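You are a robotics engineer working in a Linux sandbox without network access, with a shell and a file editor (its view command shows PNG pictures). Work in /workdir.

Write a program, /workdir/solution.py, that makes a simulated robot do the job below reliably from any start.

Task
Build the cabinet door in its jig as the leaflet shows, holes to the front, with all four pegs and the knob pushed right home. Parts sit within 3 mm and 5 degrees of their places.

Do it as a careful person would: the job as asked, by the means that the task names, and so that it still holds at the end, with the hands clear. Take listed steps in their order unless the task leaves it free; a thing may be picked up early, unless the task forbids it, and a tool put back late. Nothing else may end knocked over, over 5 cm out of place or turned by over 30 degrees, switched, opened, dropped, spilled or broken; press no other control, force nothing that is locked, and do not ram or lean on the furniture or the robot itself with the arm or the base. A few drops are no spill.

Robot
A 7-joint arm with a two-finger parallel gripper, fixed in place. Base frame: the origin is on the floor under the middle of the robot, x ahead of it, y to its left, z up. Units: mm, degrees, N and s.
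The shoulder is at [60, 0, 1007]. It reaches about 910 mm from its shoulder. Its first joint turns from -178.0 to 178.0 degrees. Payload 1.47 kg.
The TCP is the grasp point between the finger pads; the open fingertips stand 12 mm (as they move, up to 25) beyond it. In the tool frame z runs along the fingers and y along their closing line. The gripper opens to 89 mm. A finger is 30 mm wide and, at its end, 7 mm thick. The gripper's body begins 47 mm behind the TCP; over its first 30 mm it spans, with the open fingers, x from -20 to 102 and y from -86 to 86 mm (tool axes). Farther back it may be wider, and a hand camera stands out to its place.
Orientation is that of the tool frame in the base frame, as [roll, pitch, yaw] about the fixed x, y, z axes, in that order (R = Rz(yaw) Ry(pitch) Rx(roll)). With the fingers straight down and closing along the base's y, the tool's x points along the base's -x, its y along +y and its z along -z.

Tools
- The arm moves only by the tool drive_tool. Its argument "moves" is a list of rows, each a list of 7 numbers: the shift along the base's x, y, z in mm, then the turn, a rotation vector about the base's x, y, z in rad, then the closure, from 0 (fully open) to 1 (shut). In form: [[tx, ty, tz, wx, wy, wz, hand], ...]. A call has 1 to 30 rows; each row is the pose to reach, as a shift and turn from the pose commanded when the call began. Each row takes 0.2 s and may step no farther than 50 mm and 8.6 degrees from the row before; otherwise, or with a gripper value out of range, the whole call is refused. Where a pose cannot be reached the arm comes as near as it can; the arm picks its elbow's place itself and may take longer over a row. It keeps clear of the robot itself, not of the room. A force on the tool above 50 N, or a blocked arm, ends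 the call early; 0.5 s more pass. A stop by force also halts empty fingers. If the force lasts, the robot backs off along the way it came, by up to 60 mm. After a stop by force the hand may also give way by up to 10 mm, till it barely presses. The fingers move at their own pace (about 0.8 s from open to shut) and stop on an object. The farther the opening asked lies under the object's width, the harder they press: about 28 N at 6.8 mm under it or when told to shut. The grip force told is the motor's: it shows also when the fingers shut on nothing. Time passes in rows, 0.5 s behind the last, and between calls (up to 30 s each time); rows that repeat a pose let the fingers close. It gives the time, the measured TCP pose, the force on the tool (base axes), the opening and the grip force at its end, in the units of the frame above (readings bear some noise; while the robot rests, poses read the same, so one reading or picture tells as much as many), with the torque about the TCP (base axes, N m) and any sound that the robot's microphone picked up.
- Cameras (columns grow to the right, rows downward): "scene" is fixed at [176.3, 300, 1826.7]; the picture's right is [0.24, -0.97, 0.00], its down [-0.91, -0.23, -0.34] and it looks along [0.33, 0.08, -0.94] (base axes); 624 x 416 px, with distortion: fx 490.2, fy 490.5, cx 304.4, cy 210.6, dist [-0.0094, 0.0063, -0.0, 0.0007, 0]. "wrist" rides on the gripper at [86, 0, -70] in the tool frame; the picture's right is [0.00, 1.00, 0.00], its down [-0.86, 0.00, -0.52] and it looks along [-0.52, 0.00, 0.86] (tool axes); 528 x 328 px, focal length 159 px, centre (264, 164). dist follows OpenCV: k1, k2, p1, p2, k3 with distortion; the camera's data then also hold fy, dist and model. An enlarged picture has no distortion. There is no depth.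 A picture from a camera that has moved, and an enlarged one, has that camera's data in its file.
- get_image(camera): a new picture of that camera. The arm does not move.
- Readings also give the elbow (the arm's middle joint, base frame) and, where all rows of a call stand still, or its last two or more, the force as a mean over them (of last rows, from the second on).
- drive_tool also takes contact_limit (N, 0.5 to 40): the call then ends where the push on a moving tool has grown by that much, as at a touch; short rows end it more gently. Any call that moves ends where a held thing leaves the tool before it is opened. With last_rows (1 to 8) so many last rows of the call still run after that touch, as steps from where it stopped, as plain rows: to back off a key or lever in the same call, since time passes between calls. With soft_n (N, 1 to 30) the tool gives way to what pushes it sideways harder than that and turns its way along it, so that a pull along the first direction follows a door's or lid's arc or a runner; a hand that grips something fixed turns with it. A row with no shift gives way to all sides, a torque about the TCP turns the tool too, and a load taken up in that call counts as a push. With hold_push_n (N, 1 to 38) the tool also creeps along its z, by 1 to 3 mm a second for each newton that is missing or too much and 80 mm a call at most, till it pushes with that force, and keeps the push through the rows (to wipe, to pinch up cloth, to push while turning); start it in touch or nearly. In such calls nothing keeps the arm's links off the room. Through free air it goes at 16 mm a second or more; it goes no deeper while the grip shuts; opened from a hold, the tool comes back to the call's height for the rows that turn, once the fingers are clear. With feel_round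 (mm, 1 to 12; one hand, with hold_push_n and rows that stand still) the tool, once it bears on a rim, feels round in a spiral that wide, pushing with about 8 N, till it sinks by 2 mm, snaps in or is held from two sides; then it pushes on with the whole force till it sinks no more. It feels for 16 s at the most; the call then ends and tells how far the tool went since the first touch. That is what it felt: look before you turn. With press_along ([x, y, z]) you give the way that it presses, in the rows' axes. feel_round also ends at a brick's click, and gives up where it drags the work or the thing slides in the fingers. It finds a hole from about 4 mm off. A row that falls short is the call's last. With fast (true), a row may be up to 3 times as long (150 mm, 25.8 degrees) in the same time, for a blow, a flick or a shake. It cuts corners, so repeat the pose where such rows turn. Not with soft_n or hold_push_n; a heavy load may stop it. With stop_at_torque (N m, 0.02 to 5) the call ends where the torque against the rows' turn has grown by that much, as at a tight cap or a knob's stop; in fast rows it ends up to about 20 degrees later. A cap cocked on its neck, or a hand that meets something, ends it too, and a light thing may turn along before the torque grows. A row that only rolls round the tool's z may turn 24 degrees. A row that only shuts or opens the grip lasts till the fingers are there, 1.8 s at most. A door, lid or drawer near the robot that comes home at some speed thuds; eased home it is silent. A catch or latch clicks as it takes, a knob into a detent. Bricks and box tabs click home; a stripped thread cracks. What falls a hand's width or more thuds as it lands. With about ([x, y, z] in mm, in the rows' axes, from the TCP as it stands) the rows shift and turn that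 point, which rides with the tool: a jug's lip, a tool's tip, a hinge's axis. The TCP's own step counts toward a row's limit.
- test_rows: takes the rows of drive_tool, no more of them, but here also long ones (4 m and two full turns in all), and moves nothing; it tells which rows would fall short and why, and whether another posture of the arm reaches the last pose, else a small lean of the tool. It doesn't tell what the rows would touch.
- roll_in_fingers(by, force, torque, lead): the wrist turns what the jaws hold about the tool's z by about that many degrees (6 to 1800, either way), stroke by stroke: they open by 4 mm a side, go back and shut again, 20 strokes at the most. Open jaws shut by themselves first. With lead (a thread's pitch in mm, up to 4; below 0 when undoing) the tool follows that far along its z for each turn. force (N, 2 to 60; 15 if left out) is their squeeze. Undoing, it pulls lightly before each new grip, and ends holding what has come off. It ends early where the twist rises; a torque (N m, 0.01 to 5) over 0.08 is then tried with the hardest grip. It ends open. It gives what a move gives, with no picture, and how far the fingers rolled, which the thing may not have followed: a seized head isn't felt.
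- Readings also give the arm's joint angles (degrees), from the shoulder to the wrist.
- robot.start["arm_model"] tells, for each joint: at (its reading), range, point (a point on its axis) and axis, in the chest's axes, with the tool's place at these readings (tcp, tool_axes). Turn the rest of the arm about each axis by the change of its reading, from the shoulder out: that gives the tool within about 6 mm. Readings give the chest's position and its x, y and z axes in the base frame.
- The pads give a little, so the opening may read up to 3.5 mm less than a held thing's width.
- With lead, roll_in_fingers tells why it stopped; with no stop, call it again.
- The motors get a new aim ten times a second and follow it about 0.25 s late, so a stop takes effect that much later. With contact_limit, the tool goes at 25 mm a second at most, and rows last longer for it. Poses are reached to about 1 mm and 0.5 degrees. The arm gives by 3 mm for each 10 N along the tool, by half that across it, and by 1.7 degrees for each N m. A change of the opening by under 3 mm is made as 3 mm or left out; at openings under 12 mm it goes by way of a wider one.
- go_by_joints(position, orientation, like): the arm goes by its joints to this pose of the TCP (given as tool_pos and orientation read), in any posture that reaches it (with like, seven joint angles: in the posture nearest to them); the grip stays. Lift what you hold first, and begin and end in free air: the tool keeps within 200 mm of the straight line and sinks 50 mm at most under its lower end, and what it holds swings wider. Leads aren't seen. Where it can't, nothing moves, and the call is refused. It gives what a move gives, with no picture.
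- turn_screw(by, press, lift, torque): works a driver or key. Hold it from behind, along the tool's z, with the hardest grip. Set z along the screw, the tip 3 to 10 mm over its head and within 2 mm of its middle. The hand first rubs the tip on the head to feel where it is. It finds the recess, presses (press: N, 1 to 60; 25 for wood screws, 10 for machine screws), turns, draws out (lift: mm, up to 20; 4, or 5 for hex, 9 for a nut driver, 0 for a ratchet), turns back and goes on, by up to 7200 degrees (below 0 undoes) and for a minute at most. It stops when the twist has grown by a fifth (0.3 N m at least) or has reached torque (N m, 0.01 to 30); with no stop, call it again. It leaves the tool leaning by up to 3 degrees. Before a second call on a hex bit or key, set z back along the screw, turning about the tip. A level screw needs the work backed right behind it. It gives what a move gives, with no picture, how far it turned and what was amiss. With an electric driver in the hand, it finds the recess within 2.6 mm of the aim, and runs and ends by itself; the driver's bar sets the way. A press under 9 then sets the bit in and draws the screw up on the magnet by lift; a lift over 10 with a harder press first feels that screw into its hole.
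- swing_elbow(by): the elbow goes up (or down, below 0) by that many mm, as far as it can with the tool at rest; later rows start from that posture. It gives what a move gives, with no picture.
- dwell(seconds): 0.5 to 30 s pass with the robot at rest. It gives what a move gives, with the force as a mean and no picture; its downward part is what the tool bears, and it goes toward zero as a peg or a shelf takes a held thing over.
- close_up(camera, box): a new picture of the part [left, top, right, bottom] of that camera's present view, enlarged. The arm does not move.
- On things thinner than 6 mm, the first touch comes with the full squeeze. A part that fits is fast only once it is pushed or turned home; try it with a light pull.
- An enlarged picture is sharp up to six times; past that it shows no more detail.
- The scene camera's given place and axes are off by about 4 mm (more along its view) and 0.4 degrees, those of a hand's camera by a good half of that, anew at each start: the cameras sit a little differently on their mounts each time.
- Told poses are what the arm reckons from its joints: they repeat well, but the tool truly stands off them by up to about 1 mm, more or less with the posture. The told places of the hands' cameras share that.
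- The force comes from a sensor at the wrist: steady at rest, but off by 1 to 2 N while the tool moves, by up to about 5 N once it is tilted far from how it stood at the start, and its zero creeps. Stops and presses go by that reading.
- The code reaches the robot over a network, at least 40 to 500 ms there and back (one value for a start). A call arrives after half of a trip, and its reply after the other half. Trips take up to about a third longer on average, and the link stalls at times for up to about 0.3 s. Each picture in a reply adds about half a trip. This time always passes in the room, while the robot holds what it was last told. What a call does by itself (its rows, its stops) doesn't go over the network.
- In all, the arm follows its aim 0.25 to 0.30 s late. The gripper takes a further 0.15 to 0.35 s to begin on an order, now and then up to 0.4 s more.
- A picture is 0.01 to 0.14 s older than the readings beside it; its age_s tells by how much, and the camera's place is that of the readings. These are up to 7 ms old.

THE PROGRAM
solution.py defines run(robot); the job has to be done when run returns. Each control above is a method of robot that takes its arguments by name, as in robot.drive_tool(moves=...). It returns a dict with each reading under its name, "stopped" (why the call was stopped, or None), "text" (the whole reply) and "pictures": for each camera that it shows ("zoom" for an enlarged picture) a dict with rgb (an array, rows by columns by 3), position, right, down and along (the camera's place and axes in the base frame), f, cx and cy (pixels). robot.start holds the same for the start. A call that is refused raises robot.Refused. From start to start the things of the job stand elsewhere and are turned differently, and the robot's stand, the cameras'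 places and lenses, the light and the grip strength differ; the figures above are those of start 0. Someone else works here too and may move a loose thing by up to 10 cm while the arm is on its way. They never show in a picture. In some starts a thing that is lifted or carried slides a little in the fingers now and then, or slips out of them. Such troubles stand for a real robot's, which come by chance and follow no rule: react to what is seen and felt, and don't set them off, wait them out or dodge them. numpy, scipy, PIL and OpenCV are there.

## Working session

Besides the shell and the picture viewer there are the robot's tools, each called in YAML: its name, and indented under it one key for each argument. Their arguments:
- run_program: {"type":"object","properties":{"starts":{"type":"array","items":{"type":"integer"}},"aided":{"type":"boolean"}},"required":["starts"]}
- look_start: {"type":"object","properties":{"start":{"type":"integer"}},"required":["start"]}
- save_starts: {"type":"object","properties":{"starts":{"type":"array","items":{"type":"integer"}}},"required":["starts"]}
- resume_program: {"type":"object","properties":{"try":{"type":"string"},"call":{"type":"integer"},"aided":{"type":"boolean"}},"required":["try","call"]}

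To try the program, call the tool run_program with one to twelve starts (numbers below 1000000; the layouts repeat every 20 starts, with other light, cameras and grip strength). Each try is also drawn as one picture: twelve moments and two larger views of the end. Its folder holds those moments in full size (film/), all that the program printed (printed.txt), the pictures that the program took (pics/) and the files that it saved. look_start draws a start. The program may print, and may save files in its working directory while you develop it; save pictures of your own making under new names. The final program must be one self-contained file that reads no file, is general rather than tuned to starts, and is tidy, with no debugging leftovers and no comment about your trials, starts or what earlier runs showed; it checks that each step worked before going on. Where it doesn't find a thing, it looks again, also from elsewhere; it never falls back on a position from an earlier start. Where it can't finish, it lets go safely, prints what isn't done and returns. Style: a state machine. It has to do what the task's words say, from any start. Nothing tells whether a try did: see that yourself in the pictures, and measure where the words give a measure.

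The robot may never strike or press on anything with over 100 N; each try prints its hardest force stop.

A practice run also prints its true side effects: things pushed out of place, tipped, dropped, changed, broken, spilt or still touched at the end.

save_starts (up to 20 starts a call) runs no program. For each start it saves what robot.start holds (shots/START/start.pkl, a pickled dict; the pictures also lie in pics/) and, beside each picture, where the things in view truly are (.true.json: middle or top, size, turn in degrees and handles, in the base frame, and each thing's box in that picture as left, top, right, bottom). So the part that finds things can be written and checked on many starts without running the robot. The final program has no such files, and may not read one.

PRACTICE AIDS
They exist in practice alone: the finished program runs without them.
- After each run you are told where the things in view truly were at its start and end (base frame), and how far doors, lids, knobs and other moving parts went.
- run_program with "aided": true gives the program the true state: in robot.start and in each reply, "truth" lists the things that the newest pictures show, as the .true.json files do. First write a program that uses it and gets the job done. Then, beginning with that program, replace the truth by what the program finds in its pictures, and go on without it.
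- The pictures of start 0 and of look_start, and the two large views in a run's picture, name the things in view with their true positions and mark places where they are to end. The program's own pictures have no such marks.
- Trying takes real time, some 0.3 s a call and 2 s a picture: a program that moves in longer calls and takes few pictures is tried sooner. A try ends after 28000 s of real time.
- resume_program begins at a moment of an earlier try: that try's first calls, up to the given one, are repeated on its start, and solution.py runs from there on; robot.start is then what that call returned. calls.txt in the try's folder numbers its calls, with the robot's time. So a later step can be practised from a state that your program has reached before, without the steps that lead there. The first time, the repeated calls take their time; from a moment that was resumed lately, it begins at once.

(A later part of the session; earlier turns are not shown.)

```bash
cd /workdir && cat src/60_bench.py src/65_plan.py; ls dev; cat dev/trace.py dev/draw.py tools/data.py tools/lg.sh tools/ed.py
```

```text
# ---------------------------------------------------------------------------
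# What is known about the bench
# ---------------------------------------------------------------------------

SEEN = 0.4      # the support from which on a thing counts as seen


def level_doubt(thing, mm, degrees):
    """The doubt about a thing, along and about the base's axes."""
    return doubt(mm, degrees, frame(*thing.pose[:3, :3], [0, 0, 0]))


def sightings(views, shape, poses, others):
    """The things that the views show near these poses, the clearest first."""
    rated, found = [], []
    for pose in poses:
        thing = Thing(shape, pose)
        unsure = level_doubt(thing, [2.5, 2.5, 0.7], np.array([50, 50, 200]) / shape.radius)
        rated.append((measure(views, [thing], others, {thing: unsure}, 7).support, thing))
    for support, thing in sorted(rated, key=lambda entry: -entry[0]):
        if support > SEEN and thing.clearance(found, 0) > -2:
            found.append(thing)
    return found


def search(views, shape, rests, area, others, count=1):
    """Up to `count` things of a shape that lie on an area, the clearest first."""
    spots = [entry for view in views for entry in itertools.islice(spot(view, shape, rests, area), 60)]
    vacant = (pose for _, pose in sorted(spots, key=lambda entry: -entry[0])
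              if Thing(shape, pose).clearance(others, 0) > -2.5)
    found = sightings(views, shape, itertools.islice(vacant, 3 + 4 * count), others)
    return [thing for thing in found if thing.clearance(others, 0) > -2.5][:count]


def hollowness(views, thing, others):
    """Above zero if the views show dark where a thing should have holes and grooves; below if they don't."""
    total = 0.0
    for view, (middle, outward, across) in itertools.product(views, HOLLOWS.get(thing.shape, [])):
        points = apply(thing.pose, middle + np.outer([-6.8, 6.8, -1.5, 0, 1.5], across))
        pixels, depth = view.project(points)
        facing = unit(view.pose[:3, 3] - points[3]) @ thing.pose[:3, :3] @ outward
        if facing > max(0.2, 0.6 * depth[3] / view.focal[0]) and view.shows(points, others).all():
            light = view.read(view.image, pixels).mean(axis=1)
            total += np.clip((light[:2].min() - light[2:].min()) / 6 - 1, -1, 1)
    return total


def turn_right_way(views, thing, others):
    """Give a thing half a turn if its holes and grooves then suit the views clearly better."""
    scores = [hollowness(views, Thing(thing.shape, thing.pose @ flip), others) for flip in HALF_TURNS]
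    if max(scores) > scores[0] + 0.8:
        thing.pose = thing.pose @ HALF_TURNS[np.argmax(scores)]


class Bench:
    def __init__(self, jig, steps):
        self.jig, self.steps = jig, steps
        self.top = patch(jig.pose, [-480, 680], [-230, 200])
        self.bounds = Thing(Shape([box(span(3000), [-230, 900], [-300, 0]),
                                   box(span(3000), [165, 900], [0, 270])]), jig.pose)
        self.fixtures = {JIG: jig}
        self.loose = []
        self.racked = {}        # for each shape: (fixture, pose) where it can be put back

    @property
    def door(self):
        return [step.part for step in self.steps if step.part]

    def things(self, but=None):
        return [thing for thing in [*self.fixtures.values(), *self.door, *self.loose] if thing is not but]

    def obstacles(self, but=None):
        return [self.bounds] + self.things(but)

    def stock(self, kind):
        return [part for part in self.loose if part.shape is kind.shape]

    def missing(self, kind):
        return sum(step.kind is kind and not step.part for step in self.steps) - len(self.stock(kind))

    def find_fixtures(self, views):
        for shape in (RAIL_RACK, PANEL_RACK, TRAY):
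            if shape not in self.fixtures:
                for fixture in search(views, shape, [UPRIGHT], self.top, self.things()):
                    self.fixtures[shape] = fixture
        if tray := self.fixtures.get(TRAY):
            self.racked[PEG] = [(tray, tray.pose @ shift(x, 0, 26)) for x in range(-95, 40, 10)]
        return len(self.fixtures) == 4

    def slots(self, shape):
        """The fixture that holds parts of a shape, and the poses in which it may."""
        if shape in (END_RAIL, MIDDLE_RAIL):
            rack, seats = RAIL_RACK, [shift(0, y, 89) for y in ((-80, 80) if shape is END_RAIL else [0])]
        elif shape is PANEL:
            rack, seats = PANEL_RACK, [side @ shift(0, 35, 68.5) for side in turns(Z, 4)]
        else:
            rack, seats = TRAY, [shift(82.5, 0, 32.5) @ turn(X, -90)] if shape is KNOB else []
        return self.fixtures[rack], [self.fixtures[rack].pose @ seat for seat in seats]

    def usual_places(self, kind):
        """(rests, area) for where parts of a kind are laid out."""
        if kind.shape is PEG:
            return [(kind.rests, patch(self.fixtures[TRAY].pose @ shift(z=22), [-110, 50], span(30)))]
        if kind.shape is KNOB:
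            return [(kind.rests, self.top)]
        return [([UPRIGHT], self.top)] if kind.shape in (HINGE_STILE, KNOB_STILE) else []

    def add(self, kind, parts, views):
        parts = parts[:self.missing(kind)]
        for part in parts:
            if kind.shape is not KNOB and part.pose[:3, 1] @ self.jig.pose[:3, 1] < 0:
                part.pose = part.pose @ turn(Z, 180)
            turn_right_way(views, part, self.things())
            self.loose.append(part)
        return parts

    def take_stock(self, views):
        """Add the parts that are missing, as far as the views show them in their usual places."""
        for kind in dict.fromkeys(step.kind for step in self.steps):
            rack, slots = self.slots(kind.shape)
            slots = [slot for slot in slots
                     if self.missing(kind) and Thing(kind.shape, slot).clearance(self.loose, 0) > -2]
            for part in self.add(kind, sightings(views, kind.shape, slots, self.things()), views):
                if not kind.plug:
                    self.racked.setdefault(kind.shape, []).append((rack, part.pose))
            for rests, area in self.usual_places(kind):
                if self.missing(kind):
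                    self.add(kind, search(views, kind.shape, rests, area, self.things(), self.missing(kind)), views)

    def settled(self, kind, pose):
        """The pose in which a part comes to rest if it is let go on the bench."""
        turned = shift(*-pose[:3, 3]) @ pose
        ups = [(turned @ symmetry @ inv(rest))[:3, 2] for rest in kind.rests for symmetry in kind.symmetries]
        up = max(ups, key=lambda up: up[2])
        if up[2] > 0.85:
            turned = turn(unit(np.cross(up, Z)), np.degrees(np.arccos(min(up[2], 1)))) @ turned
        return shift(*pose[:2, 3], self.jig.place[2]) @ resting(kind.shape, turned)

    def confirm(self, views, kind, part):
        """Measure a loose part anew; forget it if it is not there."""
        guesses = [part.pose]
        if part.shape is KNOB:      # it tips and rolls
            area = patch(shift(*part.place[:2], self.jig.place[2]), span(60), span(60))
            guesses += [pose for _, pose in itertools.islice(spot(views[0], KNOB, kind.rests, area), 4)]
        for seen in sightings(views, part.shape, guesses, self.things(but=part)):
            part.pose = seen.pose
            return True
        self.loose.remove(part)
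        return False


# ---------------------------------------------------------------------------
# Planning: which part to take, in which grip, and where to put it
# ---------------------------------------------------------------------------

HOVER = 60.0        # how far behind a grip the hand stops to look
STAND_OFF = 7.0     # how far before an opening a part is lined up
SPARE_PLACES = list(itertools.product((0, -30, 30, -100, 100), (-110, -95, -125, -80, -140, -155)))   # before the jig


@dataclass(eq=False)
class Berth:
    """A place for a part, and the way into it, in the axes of the thing that takes it."""

    host: Thing
    seat: np.ndarray
    way: np.ndarray
    mouth: float            # how far from the seat the part has to enter
    lead: np.ndarray        # from where it is brought before the mouth
    final: bool = False     # it is the part's place in the door

    def __post_init__(self):
        self.nominal = self.host.pose

    def pose(self, out=0.0):
        return self.host.pose @ shift(*(-out * self.way)) @ self.seat

    @property
    def porch(self):
        return self.host.pose @ shift(*(self.lead - (self.mouth + STAND_OFF) * self.way)) @ self.seat

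    def proud(self, part):
        """How far a part is from being right in."""
        return (self.seat[:3, 3] - apply(inv(self.host.pose), part.place)) @ self.way


@dataclass(eq=False)
class Plan:
    part: Thing
    start: np.ndarray       # the part's pose, among those that its symmetry allows
    grip: Grip
    berth: Berth = None
    gap: float = 0.0        # the opening with which the hand comes to the part

    def pick(self):
        return self.start @ self.grip.pose

    @property
    def hover(self):
        return self.pick @ shift(z=-HOVER)


def slant_cost(tool):
    """A hand is best that closes level and points down, or else away from the robot."""
    return 20 * (1 + tool[2, 2]) + 60 * abs(tool[2, 1]) + 20 * max(0, -tool[:2, 2] @ unit(tool[:2, 3]))


def turning_cost(a, b):
    return 2 * (3 - np.sum(a[:3, :3] * b[:3, :3]))


def moving_cost(a, b):
    turning = turning_cost(a, b)
    return turning + 3 * (turning > 0.1) + np.linalg.norm((a - b)[:3, 3]) / 30


def cheapest(options, surcharge):
    """Of (cost, option) pairs, the one that costs least with its surcharge, or (inf, None)."""
    best = (np.inf, None)
    for cost, option in sorted(options, key=lambda entry: entry[0]):
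        if cost >= best[0]:
            break
        cost += surcharge(option)
        if cost < best[0]:
            best = (cost, option)
    return best


class Planner:
    """Plans the next move of one of the leaflet's steps."""

    def __init__(self, arm, bench, step):
        self.arm, self.bench, self.step, self.kind = arm, bench, step, step.kind
        self.strains = {}
        door = joined(bench.door, bench.jig.pose) if bench.door else copy.copy(bench.jig)
        self.home = Berth(door, step.seat, Y if self.kind.plug else -Z, self.kind.mouth, -50 * Y, final=True)

    def strain(self, pose):
        """What it costs the arm to reach a pose; infinite if it can't."""
        key = (*(pose[:3, :3] * 8).round().ravel(), *(pose[:3, 3] / 12).round())
        if key not in self.strains:
            kinematics, fixed = self.arm.kinematics, [self.bench.bounds, *self.bench.door]
            self.strains[key] = min([max(0.0, cost - 15) / 2 for cost, joints in kinematics.postures(pose)
                                     if Limbs(kinematics, joints).clearance(fixed, 16) > 15], default=np.inf)
        return self.strains[key]

    def opening(self, part, pose, grip):
        """The widest useful opening with which the hand gets to and from a part at a pose, or 0."""
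        tool, others = pose @ grip.pose, self.bench.obstacles(but=part)
        if tool[2, 2] > 0.1 or hand_at(tool, grip.width).clearance(others, 1) < 1:
            return 0
        others.append(Thing(part.shape, pose))
        for room in (16, 10, 5):
            gap = max(grip.width + room, 13)
            if all(hand_at(tool @ shift(z=-back), gap).clearance(others, 1) >= 1 for back in (0, 12, 30, HOVER)):
                return gap
        return 0

    def placing_cost(self, part, grip, berth, short=0.0):
        """What it costs to bring a part to within `short` mm of its seat; infinite if the hand can't."""
        if not self.opening(part, berth.pose(short), grip):
            return np.inf
        return max(self.strain(pose @ grip.pose) for pose in (berth.porch, berth.pose(berth.mouth + STAND_OFF + 8)))

    def spare_places(self, part, attitude):
        """(room, berth) for a part on the bench, the roomiest first."""
        berths = [Berth(copy.copy(self.bench.jig), shift(x, y) @ resting(part.shape, attitude), -Z, 0, 20 * Z)
                  for x, y in SPARE_PLACES]
        rooms = [Thing(part.shape, berth.pose()).clearance(self.bench.things(but=part), 45) for berth in berths]
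        return sorted(zip(rooms, berths), key=lambda entry: -entry[0])

    def perches(self, part):
        """Groups of berths where a part can be set down for a new grip, the best first."""
        bench, shape, others = self.bench, part.shape, self.bench.things(but=part)
        yield [Berth(copy.copy(rack), inv(rack.pose) @ slot @ yaw, -Z, 0 if shape is PEG else 28, 20 * Z)
               for rack, slot in bench.racked.get(shape, []) for yaw in turns(Z, 2)
               if Thing(shape, slot).clearance([thing for thing in others if thing is not rack], 5) >= 5]
        for attitudes in self.kind.perches:
            yield [berth for attitude in attitudes for room, berth in self.spare_places(part, attitude)[:2] if room > 6]

    def _best(self, parts, grips, berths):
        """The cheapest plan that takes one of the parts to one of the berths, or None."""
        @functools.lru_cache(maxsize=None)
        def placing(part, grip):
            return cheapest([(slant_cost(berth.pose() @ grip.pose), berth) for berth in berths],
                            lambda berth: self.placing_cost(part, grip, berth))

        def surcharge(plan):
            plan.gap = self.opening(plan.part, plan.start, plan.grip)
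            if not plan.gap:
                return np.inf
            cost, plan.berth = placing(plan.part, plan.grip)
            if plan.berth:
                cost += turning_cost(plan.start, plan.berth.pose()) + 2 * (plan.grip.width + 16 - plan.gap)
                cost += max(self.strain(plan.hover), self.strain(plan.pick))
            return cost

        grips = [grip for grip in grips if any(berth.seat[2] @ grip.pose[:, 2] < 0.1 for berth in berths)]
        plans = [Plan(part, part.pose @ symmetry, grip)
                 for part in parts for symmetry in self.kind.symmetries for grip in grips]
        options = [(plan.grip.cost + slant_cost(plan.pick) + moving_cost(self.arm.pose, plan.pick), plan)
                   for plan in plans if plan.pick[2, 2] < 0.1]
        return cheapest(options, surcharge)[1]

    def plan(self):
        """Take a part straight to the door if a grip allows it, else to where it can be gripped anew."""
        parts = self.bench.stock(self.kind)
        if plan := self._best(parts, self.kind.grips, [self.home]):
            return plan
        for part in parts:
            for berths in self.perches(part):
                if plan := self._best([part], self.kind.handles, berths):
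                    return plan
        raise Trouble(f'there is no way to grip the {self.step.name}')

    def plan_set_down(self):
        """The plan that puts the part in the hand where it can be gripped anew, or None."""
        arm = self.arm
        grips = [Grip(symmetry @ inv(arm.in_hand), arm.gap) for symmetry in self.kind.symmetries]
        for berths in self.perches(arm.held):
            options = [(slant_cost(berth.pose() @ grip.pose), Plan(arm.held, arm.pose @ inv(grip.pose), grip, berth))
                       for grip in grips for berth in berths]
            if plan := cheapest(options, lambda plan: self.placing_cost(plan.part, plan.grip, plan.berth, 4))[1]:
                return plan
        return None


draw.py
e1.py
e2.py
e3.py
e4.py
e5.py
explore_lib.py
trace.py
# ======================= dev tracing (not part of the program) =======================
import pickle, time, traceback, sys, re
np.set_printoptions(precision=2, suppress=True, linewidth=200)
_REC = open('rec.pkl', 'wb'); _LOG = open('log.txt', 'w'); _B = [None]; _N = [0]; _CALLS = [0]; _TRUTH = [None]; _NOW = []; _VIEWS = []
NAMES = {id(v): k for k, v in list(globals().items()) if isinstance(v, Shape)}
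TRUE_NAMES = {'HINGE_STILE': 'hinge stile', 'KNOB_STILE': 'knob stile', 'END_RAIL': 'end rail', 'MIDDLE_RAIL': 'middle rail', 'PANEL': 'door panel', 'PEG': 'square peg', 'KNOB': 'wooden knob'}
def log(*a):
    print(*a, file=_LOG); _LOG.flush()
def _J():
    b = _B[0]
    return b.bench.jig.pose if b and b.bench else np.eye(4)
def _name(t):
    return NAMES.get(id(getattr(t, 'shape', None)), 'door')
def _truth(r):
    if r.get('truth'):
        J = _J(); old = _TRUTH[0] or set()
        now = {'%s %s y%.0f t%.0f' % (t['name'], apply(inv(J), t['centre']).round(1), (t['yaw'] - heading(J[:3, 0]) + 180) % 360 - 180, t.get('tilt', -1)) for t in r['truth'] if 'centre' in t}
        for s in sorted(now - old): log('      TRUE', s)
        _TRUTH[0] = old | now
        _NOW.extend(t for t in r['truth'] if 'centre' in t)
def _err(part):
    c = [(part.place - t['centre']) @ _J()[:3, :3] for t in _NOW if t['name'] == TRUE_NAMES.get(_name(part))]
    if not c: return 'err ?'
    e = min(c, key=np.linalg.norm)
    return ('ERR %s' if np.linalg.norm(e) > 2.5 else 'err %s') % e.round(1)
_call = Arm.call
def call(self, control, **a):
    _CALLS[0] += 1
    r = _call(self, control, **a)
    J = _J()
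    pickle.dump((control, a, r if control == 'close_up' else {k: v for k, v in r.items() if k != 'pictures'}), _REC); _REC.flush()
    if 'tool_pos' in r and control not in ('close_up', 'get_image'):
        extra = ''; del _NOW[:]; del _VIEWS[:]
        if control == 'drive_tool':
            m = np.array(a['moves'][-1]); extra = 'n%d %s r%.0f %s' % (len(a['moves']), (m[:3] @ J[:3, :3]).round(1), np.degrees(np.linalg.norm(m[3:6])), {k: v for k, v in a.items() if k != 'moves'} or '')
        known = ('time', 'tool_pos', 'orientation', 'ft_force', 'moment', 'finger_gap', 'gripper_force', 'joint angles', 'elbow', 'chest', 'mean', 'joints allow')
        text = ' / '.join(l for l in r['text'].splitlines() if not l.startswith(known))
        text = re.sub('the force on the tool changed by as much as was asked[^/]*', 'touch ', text)
        log('   #%d t%.0f' % (_CALLS[0], r['time']), control[:5], extra, '->', apply(inv(J), r['tool_pos']).round(1), 'F', (np.array(r['ft_force']) @ J[:3, :3]).round().astype(int), 'gap', r['finger_gap'], text[:260], np.round(r['joint angles']).astype(int) if control != 'drive_tool' or 'reach' in text else '')
    _truth(r)
    return r
Arm.call = call
_look = Eyes.look
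def look(self, *a, **k):
    _VIEWS.append(_look(self, *a, **k)); return _VIEWS[-1]
Eyes.look = look
def _draw(views, traced, things):
    _N[0] += 1
    ims = [overlay(v, traced, things) for v in views[:4]]
    h = max(i.shape[0] for i in ims)
    cv2.imwrite('m%03d.jpg' % _N[0], np.hstack([np.pad(i, ((0, h - i.shape[0]), (0, 0), (0, 0))) for i in ims]), [1, 92])
def _moved(u, p):
    J = _J()
    return '%s at %s d %s %s' % (_name(u), apply(inv(J), u.place).round(1), ((u.place - p[:3, 3]) @ J[:3, :3]).round(1), (six_of(u.pose @ inv(p))[3:] @ J[:3, :3]).round(1))
_sight = Builder.sight
def sight(self, part, *a, **k):
    p = part.pose; del _VIEWS[:]
    s = _sight(self, part, *a, **k); host = self.plan.berth.host
    _draw(_VIEWS, [part, host], [host] + [t for t in self.bench.things() if t not in self.bench.door and t.shape is not host.shape])
    log('  M%03d sight %.2f' % (_N[0], s), _moved(part, p), _err(part), 'host', six_of(inv(self.plan.berth.nominal) @ host.pose).round(1), 'proud %.1f' % self.plan.berth.proud(part))
    return s
Builder.sight = sight
_confirm = Bench.confirm
def confirm(self, views, kind, part):
    p = part.pose
    s = _confirm(self, views, kind, part)
    _draw(views, [part], self.things())
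    log('  M%03d confirm' % _N[0], s, _moved(part, p), _err(part))
    return s
Bench.confirm = confirm
_add = Bench.add
def add(self, kind, parts, views):
    r = _add(self, kind, parts, views)
    for part in r: log('  found', _name(part), six_of(inv(_J()) @ part.pose).round(), _err(part))
    return r
Bench.add = add
_init = Builder.__init__
def init(self, robot):
    _init(self, robot); _B[0] = self; pickle.dump(robot.start, _REC)
Builder.__init__ = init
def _wrap(name):
    f = getattr(Builder, name)
    @functools.wraps(f)
    def g(self, *a, **k):
        log('==', name, self.step.name if self.step else '', 'cpu %.0f' % time.process_time(),
            'grip w%d c%.0f gap %d %s %s' % (self.plan.grip.width, self.plan.grip.cost, self.plan.gap, (inv(_J()) @ self.plan.pick)[:3, 2].round(2), 'HOME' if self.plan.berth.final else 'perch') if name == 'grasp' else '')
        try: return f(self, *a, **k)
        except Trouble as t:
            log('!! TROUBLE', t); raise
        except Exception:
            log('!! CRASH', traceback.format_exc()); raise
    setattr(Builder, name, g)
for _n in 'find_jig calibrate survey approach grasp fit press check inspect recover finish give_up look_around carry release drag let_go'.split():
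    if hasattr(Builder, _n): _wrap(_n)
def overlay(view, traced, things=None, scale=1, grid=True):
    im = cv2.resize(np.ascontiguousarray(view.rgb[..., ::-1]), None, fx=scale, fy=scale, interpolation=cv2.INTER_CUBIC)
    for t in traced:
        tr = Trace(view, t, things if things is not None else traced, 1.0)
        if not tr.count: continue
        w = (tr.strengths*np.exp(-0.25*(tr.offsets/tr.blur[:,None])**2)).max(1)
        for p, x in zip(tr.pixels, w):
            cv2.circle(im, tuple(int(round(c*16)) for c in (p*scale-0.5)), 16, (0,255,0) if x>0.3 else (0,0,255), -1, cv2.LINE_AA, 4)
    return im
import pickle, glob, sys, time
sys.path.insert(0,'/workdir/tools')
from mont import mont
for f in sorted(glob.glob('/workdir/src/*.py'))+['/workdir/dev/draw.py']:
    exec(compile(open(f).read(),f,'exec'))
np.set_printoptions(precision=2,suppress=True,linewidth=160)
def load(s,run='006'):
    return pickle.load(open(f'/workdir/runs/{run}_start{s}/log.pkl','rb'))
STARTS=[1,6,7,8,10,12,14,17]
import json
def pics(run):
    out=[]
    for f in sorted(glob.glob(f'/workdir/runs/{run}/pics/*_zoom.json')):
        j=json.load(open(f)); j['rgb']=cv2.imread(f[:-4]+'png')[...,::-1]; out.append(j)
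    return out
def record(run):
    f=open(f'/workdir/runs/{run}/rec.pkl','rb'); out=[]
    try:
        while True: out.append(pickle.load(f))
    except EOFError: return out
class EndOfRecord(BaseException): pass
class Replay:
    class Refused(Exception): pass
    def __init__(self,run):
        r=record(run); self.start=r[0]; self.calls=r[1:]; self.k=0
    def __getattr__(self,name):
        def f(**a):
            if self.k>=len(self.calls): raise EndOfRecord()
            c,_,reply=self.calls[self.k]; self.k+=1
            assert c==name,(self.k,c,name)
            return reply
        return f
#!/bin/sh
# lg.sh run from to : log lines between calls
grep -v TRUE /workdir/runs/$1/log.txt | awk -v a=$2 -v b=$3 '/^   #/{n=substr($1,2)+0} n>=a && n<=b' | sed "s/'contact_limit': /L/; s/ r0.0//; s/drive //; s/  */ /g; s/\[ /[/g; s/ \]/]/g; s/stopped in row/row/" | cut -c1-${4:-200}
def sub(f,a,b,n=1):
    f='/workdir/'+f
    s=open(f).read(); assert a in s,(f,a); open(f,'w').write(s.replace(a,b) if n==0 else s.replace(a,b,n))
```

View /workdir/start0/pics/000_scene.png

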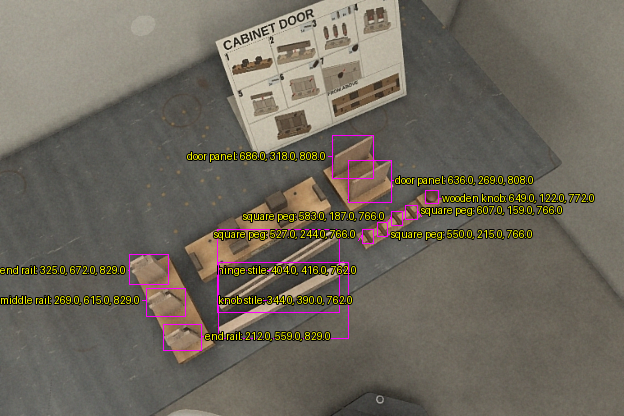

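```bash
cd /workdir && ls runs; ls runs/017_start2; cat runs/017_start2/printed.txt; tools/lg.sh 017_start2 0 200 170 | head -120
```

```text
002_start0
003_start0
004_start0
004_start3
004_start4
005_start5
006_start1
006_start10
006_start12
006_start14
006_start17
006_start6
006_start7
006_start8
007_start0
008_start0
009_start0
010_start0
011_start0
012_start8
013_start0
013_start1
013_start12
013_start6
014_start0
014_start1
014_start12
014_start6
015_start6
016_start0
016_start1
016_start12
016_start6
017_start0
017_start12
017_start14
017_start2
017_start3
017_start4
calls.txt
film
film.png
log.txt
m001.jpg
m002.jpg
m003.jpg
m004.jpg
m005.jpg
pics
printed.txt
rec.pkl
solution.py
approach: there is no way to grip the hinge stile
approach: there is no way to grip the hinge stile
approach: there is no way to grip the hinge stile
approach: there is no way to grip the hinge stile
Not done: hinge stile, left rail, middle rail, right rail, left panel, right panel, knob stile, lower left peg, lower right peg, upper left peg, upper right peg, knob
== find_jig cpu 1 
 #1 t5 n22 [61.3 316.6 -38.4] r147 -> [452.5 294.6 1070.] F [0 0 0] gap 88.8 
== calibrate cpu 3 
 #3 t9 n5 [-62.7 -41.6 -160.] r13 -> [-0. -50. 170.1] F [0 0 0] gap 88.8 
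 #6 t11 n4 [0. 30. -20.] r25 -> [-0. -20. 149.8] F [0 0 0] gap 88.8 
 #9 t15 n13 [-20. 20. 20.] r90 -> [-20.1 -0. 169.6] F [0 0 0] gap 88.8 
 #12 t17 n5 [0. 0. 100.] r0 -> [-19.7 -0.5 270.1] F [0 0 0] gap 88.8 
== survey cpu 4 
 #13 t20 n14 [60.3 -121.4 30.6] r93 -> [40. -120.1 299.3] F [0 0 0] gap 88.8 
 found HINGE_STILE [30. -71. 23. 180. -3. 0.] ERR [-0.5 6.4 1.4]
 found END_RAIL [-245. -140. 89. 0. 0. 0.] err [-1. 1.4 0.7]
 found END_RAIL [-245. 21. 89. -0. 0. -180.] err [-1.2 1. 0.7]
 found MIDDLE_RAIL [-245. -60. 89. 0. 0. 1.] err [-0.8 0.9 0.7]
 found PANEL [261. -45. 69. -0. 0. -0.] err [-0.7 -0. 1.5]
 found PANEL [261. 25. 69. 0. -0. -0.] err [0.3 0.1 1.7]
 found KNOB_STILE [-19. -147. 23. 0. 0. -1.] err [-0.8 1.2 1.5]
 found PEG [290. -143. 26. 1. -2. 5.] err [-0.3 0.6 0.7]
 found PEG [207. -138. 25. 0. -1. -6.] err [-0.1 -0.3 -0.]
 found PEG [248. -141. 26. 0. -2. 5.] err [-0.4 -0.1 0.3]
 found PEG [317. -137. 26. -0. -1. -2.] err [-0.1 -0.5 0.8]
 found KNOB [430. -146. 20. 60. 81. 81.] err [0.5 -0.6 0.8]
 #17 t41 n14 [290. -20. -0.] r93 -> [331. -139.9 300.4] F [0 0 0] gap 88.8 
== approach hinge stile cpu 21 
 #19 t60 n10 [-283. 68.8 -200.9] r18 -> [47.3 -71.8 98.9] F [0 0 0] gap 88.8 
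 M001 confirm True HINGE_STILE at [29.6 -71.2 22.7] d [-0. -0.5 -0.2] [0. -0. 0.3] ERR [-0.6 5.9 1.2]
== grasp hinge stile cpu 47 grip w19 c9 gap 29 [-0.31 0.01 -0.95] perch
 #21 t72 n1 [0. 0. 0.] r0 -> [47.4 -71.7 99.4] F [0 0 0] gap 28.8 
 #22 t73 n1 [-0.1 -0.4 -0.2] r0 -> [47.4 -71.7 99.4] F [0 0 0] gap 28.8 
 #23 t76 n3 [-18.5 0.5 -57.1] r0 {L8.0} -> [28.7 -70.7 41.7] F [0 0 0] gap 28.8 
 #24 t77 n1 [0. 0. 0.] r0 -> [28.7 -71.1 41.7] F [0 0 0] gap 18.8 
 #25 t78 n4 [0. 0. 35.] r0 -> [28.6 -71.4 77.] F [0 0 -2] gap 18.8 
== carry hinge stile cpu 47 
 #26 t81 n5 [-0. -0. 125.] r0 -> [28.2 -70.9 201.7] F [0 0 -2] gap 18.8 
 #27 t84 n15 [-17.7 -23.8 99.] r90 -> [9.9 -94.8 300.8] F [0 0 -2] gap 18.8 
 #28 t87 n9 [-0. -0. -125.] r0 -> [10.9 -95.1 175.2] F [0 0 -2] gap 18.8 
 M002 sight 0.68 HINGE_STILE at [30.9 -95.2 177.1] d [0.7 -0.1 0.9] [-0.2 -0. -0.2] err [-0.7 0.3 0.7] host [-0.3 0.5 -0.4 0.3 0. 0.1] proud 28.0
== fit hinge stile cpu 48 
 #32 t89 n1 [-0.8 -0.2 -21.8] r1 {L6.0} -> [9.9 -94.9 154.1] F [0 0 -2] gap 18.8 
 M003 sight 0.68 HINGE_STILE at [30.1 -94.9 156.9] d [0.2 -0. 0.8] [-0. 0.1 -0.1] ERR [-0.1 0.6 2.5] host [-0.2 0.7 -0.4 0.3 -0. 0.1] proud 7.7
 #36 t90 n1 [-0.1 0.3 -0.7] r0 -> [10.1 -95.1 153.8] F [0 0 -2] gap 18.8 
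 #37 t91 n1 [0. 0. -7.5] r0 {L6.0} -> [10.2 -95.2 148.9] F [-1 -1 0] gap 18.8 row 1: touch 
 M004 sight 0.67 HINGE_STILE at [30.4 -94.9 151.4] d [-0. 0.2 -0.4] [0. 0. -0.] err [0.2 0.6 2.] host [-0.3 0.9 -0.5 0.4 0. 0.1] proud 2.6
== release hinge stile cpu 48 
 #41 t93 n1 [0. 0. 0.] r0 -> [10.3 -95.3 148.9] F [-1 0 -1] gap 34.4 
 #42 t95 n4 [-57.1 -0.5 18.5] r0 -> [-47.1 -96. 166.9] F [0 0 -1] gap 34.4 
== approach hinge stile cpu 49 
 #43 t99 n7 [0. 0. 170.] r0 -> [-47.2 -96. 337.3] F [0 0 -1] gap 34.4 
 #44 t103 n17 [-374.6 -417.3 110.6] r73 -> [-421.8 -512.3 448.3] F [-1 0 -1] gap 34.4 
 #45 t108 n20 [537.3 417.8 0.] r110 -> [116.1 -95.3 448.2] F [1 0 -1] gap 34.4 
 #46 t109 swing -> [115.4 -94.9 448.2] F [1 0 0] gap 34.4 [27 24 -39 89 78 145 58]
 #47 t113 n19 [0. 0. -280.] r0 -> [115.7 -95.4 167.7] F [1 -1 0] gap 34.4 
 M005 confirm False HINGE_STILE at [30. -95. 150.1] d [0. 0. 0.] [0. 0. 0.] err [-0.9 -0.2 0.6]
== look_around hinge stile cpu 51 
 #49 t114 n2 [-0. -0. 25.] r0 -> [115.4 -95.3 192.7] F [1 0 0] gap 34.4 
 #50 t119 n20 [-115.4 -25. 117.] r135 -> [-0.3 -120.1 309.5] F [0 0 0] gap 34.4 
 #51 t120 swing -> [-0.6 -119.9 309.7] F [0 0 0] gap 34.4 [60 -42 -14 146 -14 50 10]
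 #56 t133 n16 [-200. -10. -30.] r107 -> [-200.2 -129.7 279.4] F [0 0 0] gap 34.4 
 #61 t149 n21 [105.7 -10.7 -0.8] r146 -> [-94.7 -140.6 278.1] F [0 0 0] gap 34.4 
 #62 t154 n20 [94.3 -29.3 -29.2] r139 -> [0.3 -169.6 249.6] F [0 0 0] gap 34.4 
 #67 t176 n11 [300. 40. 30.] r75 -> [300.5 -130.2 279.4] F [0 0 0] gap 34.4 
 found HINGE_STILE [-17. -132. 23. 11. 180. -0.] ERR [116. -36.9 -22.9]
== approach hinge stile cpu 103 
!! TROUBLE there is no way to grip the hinge stile
== recover hinge stile cpu 108 
== approach hinge stile cpu 108 
!! TROUBLE there is no way to grip the hinge stile
== recover hinge stile cpu 113 
== approach hinge stile cpu 113 
!! TROUBLE there is no way to grip the hinge stile
== recover hinge stile cpu 118 
== approach hinge stile cpu 118 
!! TROUBLE there is no way to grip the hinge stile
== recover hinge stile cpu 122 
== give_up hinge stile cpu 122 
```

```bash
cd /workdir && ls runs/017_start2/pics | head -50; cat tools/mont.py; cat tools/test_survey.py; cat tools/fake.py; python3 tools/mont.py /tmp/a.png 3 1 runs/017_start2/pics/00{8,9}_zoom.png runs/017_start2/pics/01{0,1}_zoom.png runs/017_start2/m001.jpg runs/017_start2/m005.jpg
```

```text
000_scene.json
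000_scene.png
000_wrist.json
000_wrist.png
003_zoom.json
003_zoom.png
005_zoom.json
005_zoom.png
006_zoom.json
006_zoom.png
009_zoom.json
009_zoom.png
010_zoom.json
010_zoom.png
012_zoom.json
012_zoom.png
013_zoom.json
013_zoom.png
017_zoom.json
017_zoom.png
018_zoom.json
018_zoom.png
019_zoom.json
019_zoom.png
022_zoom.json
022_zoom.png
025_zoom.json
025_zoom.png
037_zoom.json
037_zoom.png
038_zoom.json
038_zoom.png
039_zoom.json
039_zoom.png
041_zoom.json
041_zoom.png
042_zoom.json
042_zoom.png
043_zoom.json
043_zoom.png
047_zoom.json
047_zoom.png
048_zoom.json
048_zoom.png
049_zoom.json
049_zoom.png
059_zoom.json
059_zoom.png
064_zoom.json
064_zoom.png
import sys, cv2, numpy as np
def mont(out, files, cols=2, scale=1.0):
    ims=[cv2.imread(f) if isinstance(f,str) else f for f in files]
    ims=[cv2.resize(i,None,fx=scale,fy=scale,interpolation=cv2.INTER_CUBIC if scale>1 else cv2.INTER_AREA) for i in ims]
    h=max(i.shape[0] for i in ims); w=max(i.shape[1] for i in ims)
    rows=(len(ims)+cols-1)//cols
    M=np.zeros((rows*h,cols*w,3),np.uint8)
    for k,i in enumerate(ims):
        M[k//cols*h:k//cols*h+i.shape[0],k%cols*w:k%cols*w+i.shape[1]]=i
    cv2.imwrite(out,M)
if __name__=='__main__':
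    mont(sys.argv[1],sys.argv[4:],int(sys.argv[2]),float(sys.argv[3]))
exec(open('/workdir/tools/data.py').read())
NAMES={id(v):k for k,v in list(globals().items()) if isinstance(v,Shape)}
_m=measure; last={}
def measure(views,traced,*a):
    f=_m(views,traced,*a); traced[0].sup=f.support; return f
for s in map(int,sys.argv[1:]):
    m=Mount()
    if s==0:
        V=[View(p,m) for p in pics('010_start0')]; J=turn(Z,-45)@shift(0,685,740); cal=V[1:7]; over=V[7:10]; T=[]
    else:
        d=load(s); J=d['J']; T=d['truth']
        V=[View(e['pic'],m,[Thing(hand_shape(89),e['tool'])]) for e in d['log']]
        cal=[v for v,e in zip(V,d['log']) if e['name']=='jig']; over=V[1:4]
    v=V[0]; m.grey=np.array([np.percentile(v.tints[...,0],30),np.median(v.tints[...,1])])
    jig=Thing(JIG,J); t=time.time()
    measure(cal,[jig],[],{jig:doubt([3,3,.7],[0,0,.6]),m:doubt([2,2,3],.3)},10)
    b=Bench(jig,leaflet()); ok=b.find_fixtures(over)
    if ok: b.take_stock(over)
    print(s,ok,len(b.loose),'%.0fs'%(time.time()-t))
    print('   ',' | '.join('%s %.2f %s e%.0f'%(NAMES[id(t.shape)][:7],t.sup,np.r_[apply(inv(J),t.place)[:2],heading((inv(J)@t.pose)[:3,0])].round().astype(int),min([99]+[np.linalg.norm(t.place-x['centre']) for x in T]) if t in b.loose else 0) for t in b.things()))
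# kinematic dry run of planner + travel on the 20 layouts (dev only)
exec(open('/workdir/tools/data.py').read())
NAMES={id(v):k for k,v in list(globals().items()) if isinstance(v,Shape)}
def layout(s):
    T=json.load(open(glob.glob(f'/workdir/shots/{s}/pics/*scene*.true.json')[0]))
    T=T if isinstance(T,list) else T.get('things',T)
    m=[t for t in T if t['name']=='middle rail'][0]; R=turn(Z,m['yaw'])
    J=shift(*(np.array(m['centre'])-apply(R,[-245,-60,89])))@R
    S={'hinge stile':HINGE_STILE,'knob stile':KNOB_STILE,'end rail':END_RAIL,'middle rail':MIDDLE_RAIL,'door panel':PANEL,'square peg':PEG,'wooden knob':KNOB}
    parts=[]
    for t in T:
        if t['name'] in S:
            p=shift(*t['centre'])@turn(Z,t['yaw'])
            if t['name']=='square peg' and abs((inv(J)@p)[1,1])<0.7: p=p@turn(Z,90)
            if t['name']=='wooden knob':
                if s in (6,14,17): p=shift(*t['centre'])@R@turn(Z,{6:108,14:161,17:-13}[s])
                p=p@(turn(X,-90) if t['tilt']==0 else turn(X,90) if t['tilt']==180 else turn(X,-KNOB_LEAN))
                if t['tilt']: p=shift(z=740)@resting(KNOB,p)
            parts.append(Thing(S[t['name']],p))
    return J,parts
class Fake:
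    class Refused(Exception): pass
    def __init__(self,s):
        self.start=pickle.load(open(f'/workdir/shots/{s}/start.pkl','rb')); self.k=Kinematics(self.start); self.k.low-=6; self.k.high+=6
        self.j=np.array(self.start['joint angles']); self.p=self.k.forward(self.j)[0]; self.g=88.7; self.b=None; self.n=0
    def reply(self,text=''):
        return {'tool_pos':self.p[:3,3],'orientation':Rotation.from_matrix(self.p[:3,:3]).as_euler('xyz',degrees=True),'joint angles':self.j,'ft_force':[0,0,0],'finger_gap':self.g,'stopped':None,'text':text}
    def drive_tool(self,moves,**k):
        p0=self.p.copy(); self.n+=len(moves); assert len(moves)<=30
        for m in np.array(moves):
            p=p0.copy(); p[:3,3]+=m[:3]; p[:3,:3]=Rotation.from_rotvec(m[3:6]).as_matrix()@p[:3,:3]
            d,a=apart(p,self.p); assert d<49 and a<8.5,(d,a)
            j=self.k.solve(p,self.j,relax=False)
            if j is None: print('OOR',self.j); return self.reply('out of reach')
            self.p,self.j=p,j
        self.g=max(88.8*(1-m[6]),self.b.plan.grip.width if self.b.plan else 0)
        return self.reply()
    def swing_elbow(self,by):
        j=self.k.solve(self.p,self.j); self.j=self.j if j is None else j; return self.reply()
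    def go_by_joints(self,position,orientation,like):
        self.n+=1
        self.p=shift(*position); self.p[:3,:3]=Rotation.from_euler('xyz',orientation,degrees=True).as_matrix(); self.j=np.array(like); return self.reply()
class Dry(Builder):
    def __init__(self,s,steps=None):
        r=Fake(s); r.b=self; self.r=r
        Builder.__init__(self,r); J,parts=layout(s)
        self.bench=b=Bench(Thing(JIG,J),self.steps); b.loose=parts
        b.fixtures.update({RAIL_RACK:Thing(RAIL_RACK,J@shift(-245,-60)),PANEL_RACK:Thing(PANEL_RACK,J@shift(260,-10)),TRAY:Thing(TRAY,J@shift(290,-140))})
        for p in parts:
            if p.shape in (END_RAIL,MIDDLE_RAIL,PANEL): b.racked.setdefault(p.shape,[]).append((b.slots(p.shape)[0],p.pose))
        self.eyes.look=lambda *a:None; b.confirm=lambda *a:True; self.out=[]; b.find_fixtures([])
    def sight(self,*a): return 1
    def grasp(self):
        p=self.plan; J=self.bench.jig.pose; t=inv(J)@p.pick; e=p.berth.seat@p.grip.pose
        d=lambda t:'%d/%d%s'%(np.degrees(np.arccos(np.clip(-t[2,2],-1,1)))+.5,heading(t[:3,2]) if t[2,2]>-.99 else heading(t[:3,0]),'^' if t[2,0]>.1 else 'v' if t[2,0]<-.1 else '')
        self.out.append('%s c%.0f g%d %s>%s%s s%.0f,%.0f'%(NAMES[id(p.part.shape)][:3],p.grip.cost,p.gap-p.grip.width,d(t),d(e),'' if p.berth.final else ' PERCH',self.planner.strain(p.hover),self.planner.strain(p.berth.porch@p.grip.pose)))
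        return Builder.grasp(self)
if __name__=='__main__':
    for s in map(int,sys.argv[1:]):
        t=time.time(); b=Dry(s); b.find_jig=b.choose; b.run()
        print(s,'%.0fs'%(time.time()-t),'swings',b.r.n,' | '.join(b.out))[ WARN:0@0.009] global loadsave.cpp:275 findDecoder imread_('runs/017_start2/pics/008_zoom.png'): can't open/read file: check file path/integrity
[ WARN:0@0.021] global loadsave.cpp:275 findDecoder imread_('runs/017_start2/pics/011_zoom.png'): can't open/read file: check file path/integrity
Traceback (most recent call last):
  File "/workdir/tools/mont.py", line 12, in <module>
    mont(sys.argv[1],sys.argv[4:],int(sys.argv[2]),float(sys.argv[3]))
    ~~~~^^^^^^^^^^^^^^^^^^^^^^^^^^^^^^^^^^^^^^^^^^^^^^^^^^^^^^^^^^^^^^
  File "/workdir/tools/mont.py", line 4, in mont
    ims=[cv2.resize(i,None,fx=scale,fy=scale,interpolation=cv2.INTER_CUBIC if scale>1 else cv2.INTER_AREA) for i in ims]
         ~~~~~~~~~~^^^^^^^^^^^^^^^^^^^^^^^^^^^^^^^^^^^^^^^^^^^^^^^^^^^^^^^^^^^^^^^^^^^^^^^^^^^^^^^^^^^^^^^
cv2.error: OpenCV(4.12.0) /io/opencv/modules/imgproc/src/resize.cpp:4208: error: (-215:Assertion failed) !ssize.empty() in function 'resize'
```

```bash
cd /workdir && python3 tools/mont.py /tmp/a.png 3 1 runs/017_start2/pics/01{7,8,9}_zoom.png runs/017_start2/pics/022_zoom.png runs/017_start2/m001.jpg runs/017_start2/m005.jpg
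```

```text
(no output)
```

View /tmp/a.png

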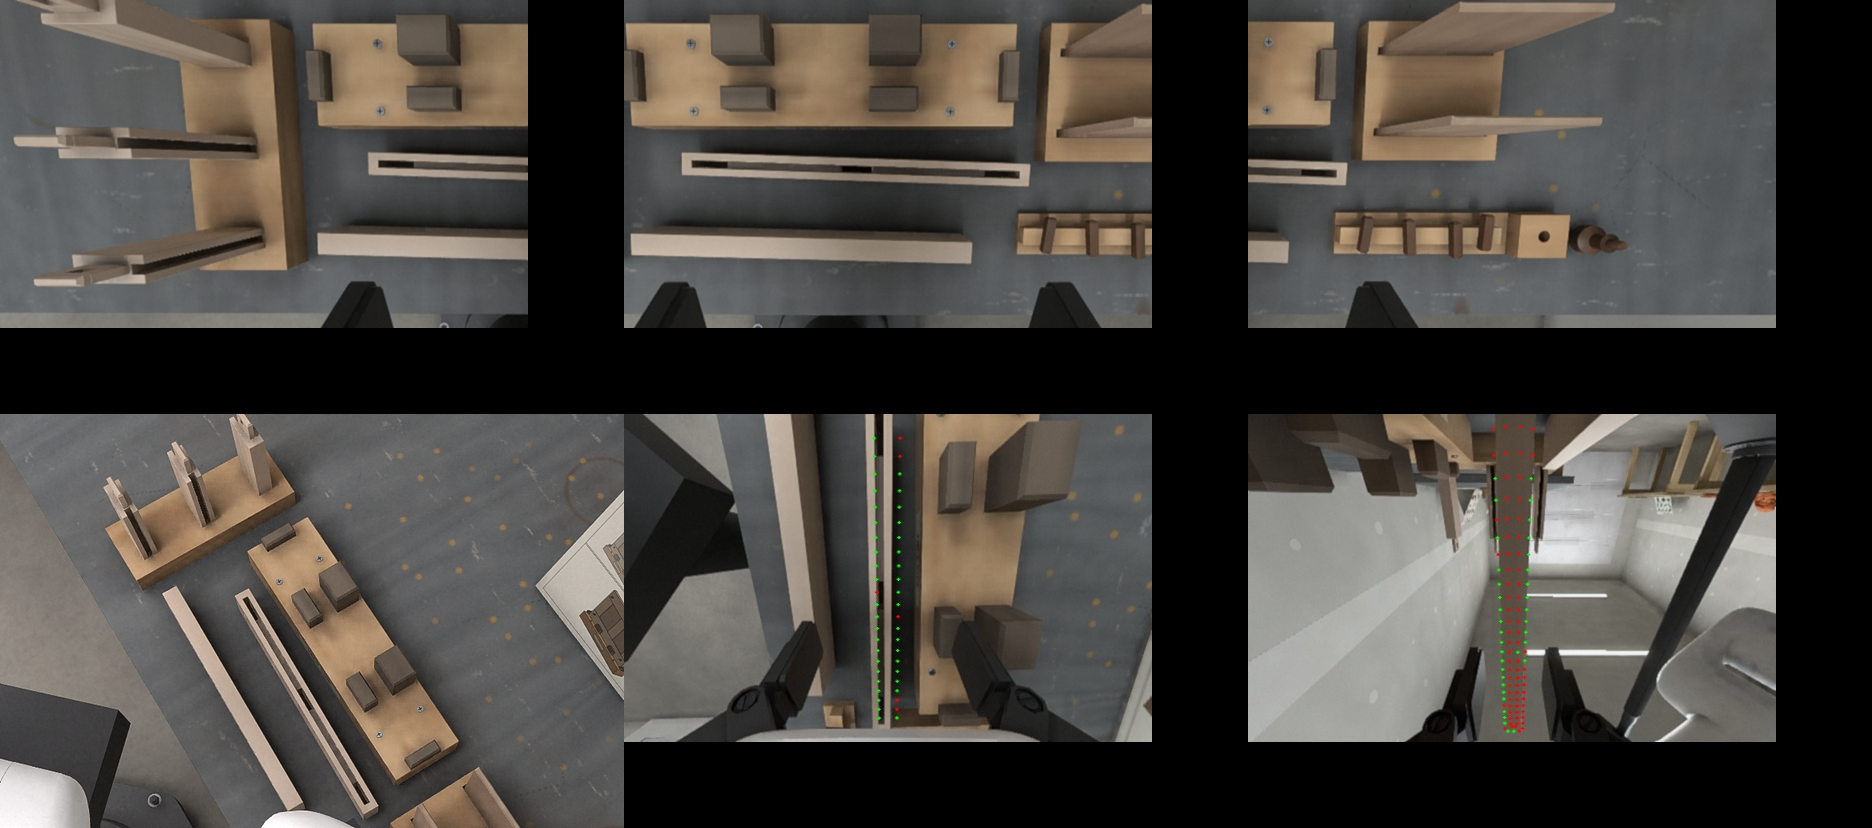

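```bash
cd /workdir && grep -n "approach lower left peg" runs/017_start12/log.txt runs/017_start0/log.txt | head; grep -v TRUE runs/017_start12/log.txt | sed -n '/approach lower left peg/,$p' | sed "s/'contact_limit': /L/; s/ r0 //; s/drive //; s/  */ /g; s/\[ /[/g; s/ \]/]/g; s/stopped in row/row/" | cut -c1-150 | awk '/== fit|== check|== press|== inspect/{p=1} /== approach|== release/{p=0} p' | head -70
```

```text
runs/017_start12/log.txt:329:== approach lower left peg cpu 50 
runs/017_start0/log.txt:312:== approach lower left peg cpu 35 
== fit lower left peg cpu 51 
 #217 t359 n2 [0.1 49.9 0.6]{L6.0} -> [-126.7 -58.7 85.6] F [1 0 0] gap 8.0 
 M034 sight 0.73 PEG at [-127.4 -33.2 69.9] d [-0.3 0.3 -0.2] [0.3 -0. 0.3] err [-0.6 -0.5 -0.9] host [0.3 0.3 0.3 -0.1 -0. 0.] proud 22.1
 #220 t361 n1 [0.8 0.1 0.4] -> [-127.3 -59. 86.3] F [0 0 0] gap 8.0 
 #221 t363 n1 [-0. 25. -0.]{L6.0} -> [-126.9 -45.4 85.8] F [0 2 0] gap 8.0 row 1: touch 
 #222 t366 n12 [-0. 23.8 -0.]{L15.0} -> [-126.9 -34.5 85.2] F [0 -1 0] gap 8.0 row 11: touch 
== check lower left peg cpu 51 
 M035 sight 0.79 PEG at [-126.9 -9.8 70.1] d [0.3 1.3 -0.2] [0.1 0. -0.] err [-0.4 -1.1 -0.8] host [0.4 0.4 0.8 -0. -0. -0.2] proud -0.9
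== fit lower right peg cpu 52 
 #248 t413 n2 [-0.2 47.3 1.9]{L6.0} -> [127.2 -61.2 87.] F [0 0 0] gap 8.0 
 M039 sight 0.72 PEG at [127. -33.5 70.] d [-0.1 -0. -0.1] [0.2 -0. 0.2] ERR [-0.7 1.8 -1.9] host [-0. -0.3 -0.4 -0.2 -0. -0.1] proud 21.8
 #251 t415 n1 [0.3 -0. -0.] -> [127. -61.1 87.] F [1 0 0] gap 8.0 
 #252 t417 n1 [0. 25. -0.1]{L6.0} -> [128. -47.7 86.5] F [1 2 -1] gap 8.0 row 1: touch 
 #253 t420 n12 [0. 23.4 -0.1]{L15.0} -> [128.5 -36.7 86.2] F [0 -1 0] gap 8.0 row 11: touch 
== check lower right peg cpu 53 
 M040 sight 0.91 PEG at [128.5 -11.8 69.7] d [1.1 -0. 0.] [0. -0. 0.2] err [0.5 -0.5 -1.2] host [0.6 -0.3 -0.5 -0.2 -0. 0.1] proud 0.4
== fit upper left peg cpu 54 
 #269 t444 n3 [0.8 50.7 0.3]{L6.0} -> [-126.6 -57.4 226.7] F [1 0 0] gap 8.0 
 M043 sight 0.77 PEG at [-127.3 -33.2 210.2] d [-0.3 -0.3 -0.5] [0.1 -0.1 0.] err [-0.5 -0.4 -0.7] host [0.9 0.1 0.3 -0.1 -0. 0.1] proud 21.7
 #272 t446 n1 [0.9 0.2 0.4] -> [-125.8 -57.4 226.8] F [1 0 0] gap 8.0 
 #273 t448 n2 [-0.1 25. -0.]{L6.0} -> [-125.9 -32.8 226.5] F [0 -2 1] gap 8.0 
 #274 t451 n13 [-0.1 24.6 -0.]{L15.0} -> [-126.1 -22.8 227.1] F [0 -6 1] gap 8.0 row 10: touch 
== check upper left peg cpu 54 
 M044 sight 0.80 PEG at [-126.2 -11.4 210.2] d [0.4 0. -0.1] [0.1 -0. 0.1] err [-0.4 -2. -0.7] host [0.9 0.3 0.1 -0.1 -0. -0.] proud 0.6
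== fit upper right peg cpu 55 
 #290 t476 n2 [0.5 47.8 0.3]{L6.0} -> [128.2 -59.4 226.1] F [1 0 0] gap 8.0 
 M047 sight 0.76 PEG at [127.6 -33. 208.8] d [-0.2 -0.6 -0.3] [-0. -0.1 0.3] err [-0.2 0.9 -1.] host [0.2 -0.5 -0.5 -0. -0. -0.1] proud 21.0
 #293 t478 n1 [0.2 0.3 0.4] -> [127.9 -58.3 227.3] F [1 0 0] gap 8.0 
 #294 t480 n2 [0. 25. -0.]{L6.0} -> [128.6 -41.2 227.3] F [1 0 1] gap 8.0 row 2: touch 
 #295 t484 n16 [0. 30.4 -0.]{L15.0} -> [129. -25.8 227.8] F [0 -6 3] gap 8.0 row 13: touch 
== check upper right peg cpu 55 
 M048 sight 0.73 PEG at [128.6 -13.4 209.5] d [1. -1.3 -0.1] [0.1 0. 0.1] err [-0.1 -1.4 -1.4] host [0.8 -0.1 -0.6 0.3 0. 0.1] proud 0.8
== press upper right peg cpu 55 
 #300 t490 n1 [0. 0. 0.] -> [128.4 -49. 281.2] F [0 0 0] gap 0.0 
 #301 t491 n2 [0.2 -42.7 -6.8] r5 -> [128.5 -92. 273.8] F [1 0 0] gap 0.0 
 #302 t495 n3 [-0. 30.3 -51.8]{L6.0} -> [128.3 -62.2 221.9] F [1 0 0] gap 0.0 
 #303 t499 n21 [-0.1 40.8 0.2]{L22.0} -> [129.9 -41.6 223.1] F [-1 -9 2] gap 0.0 row 18: touch 
 #304 t501 n5 [0. -21.9 -0.1] -> [127.9 -60. 222.8] F [1 0 0] gap 0.0 
 #305 t502 n5 [0. -30.3 51.8] -> [128.5 -90.8 273.8] F [1 0 0] gap 0.0 
 #306 t504 n1 [0. 0. 0.] -> [128.1 -90.2 274.2] F [1 0 0] gap 29.9 
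 M049 sight 0.75 PEG at [129.3 -12.4 209.1] d [0.7 1. -0.4] [0.1 -0.1 0.4] err [0.6 -0.4 -1.8] host [1. -0.3 -0.5 0.2 -0. 0.] proud 0.1
== fit knob cpu 58 
 #320 t528 n3 [1. 51.5 0.5] r1 {L6.0} -> [71.2 -54.2 235.8] F [1 0 -1] gap 27.5 
 M052 sight 0.59 KNOB at [71.3 -34.8 221.4] d [0.4 -0.5 -0.2] [0.3 0. 0.] err [0.1 -0. -0.5] host [1. -0.7 -0. 0. -0.1 0.1] proud 16.1
 #323 t532 n1 [-0.2 0.7 0.6] -> [70.8 -53.2 237.6] F [1 0 0] gap 27.5 
 #324 t533 n1 [-0.1 22. 0.]{L6.0} -> [70.9 -31.4 236.6] F [1 0 0] gap 27.5 
 #325 t535 n13 [-0.1 25.7 0.]{L15.0} -> [71.4 -25.8 238.] F [1 -7 2] gap 27.5 heard: snap / row 8: touch 
== check knob cpu 60 
 M053 sight 0.69 KNOB at [71.1 -19.5 221.4] d [0.3 -0.8 -0.6] [0. 0. -0.] err [-0.2 -0.3 -0.5] host [1.5 -0.3 -0. 0.2 -0.1 0.1] proud 0.6
== inspect cpu 60 
 #330 t542 n4 [-70.7 -84. -88.5] r5 -> [0.4 -138.3 200.5] F [1 0 0] gap 43.5 
```

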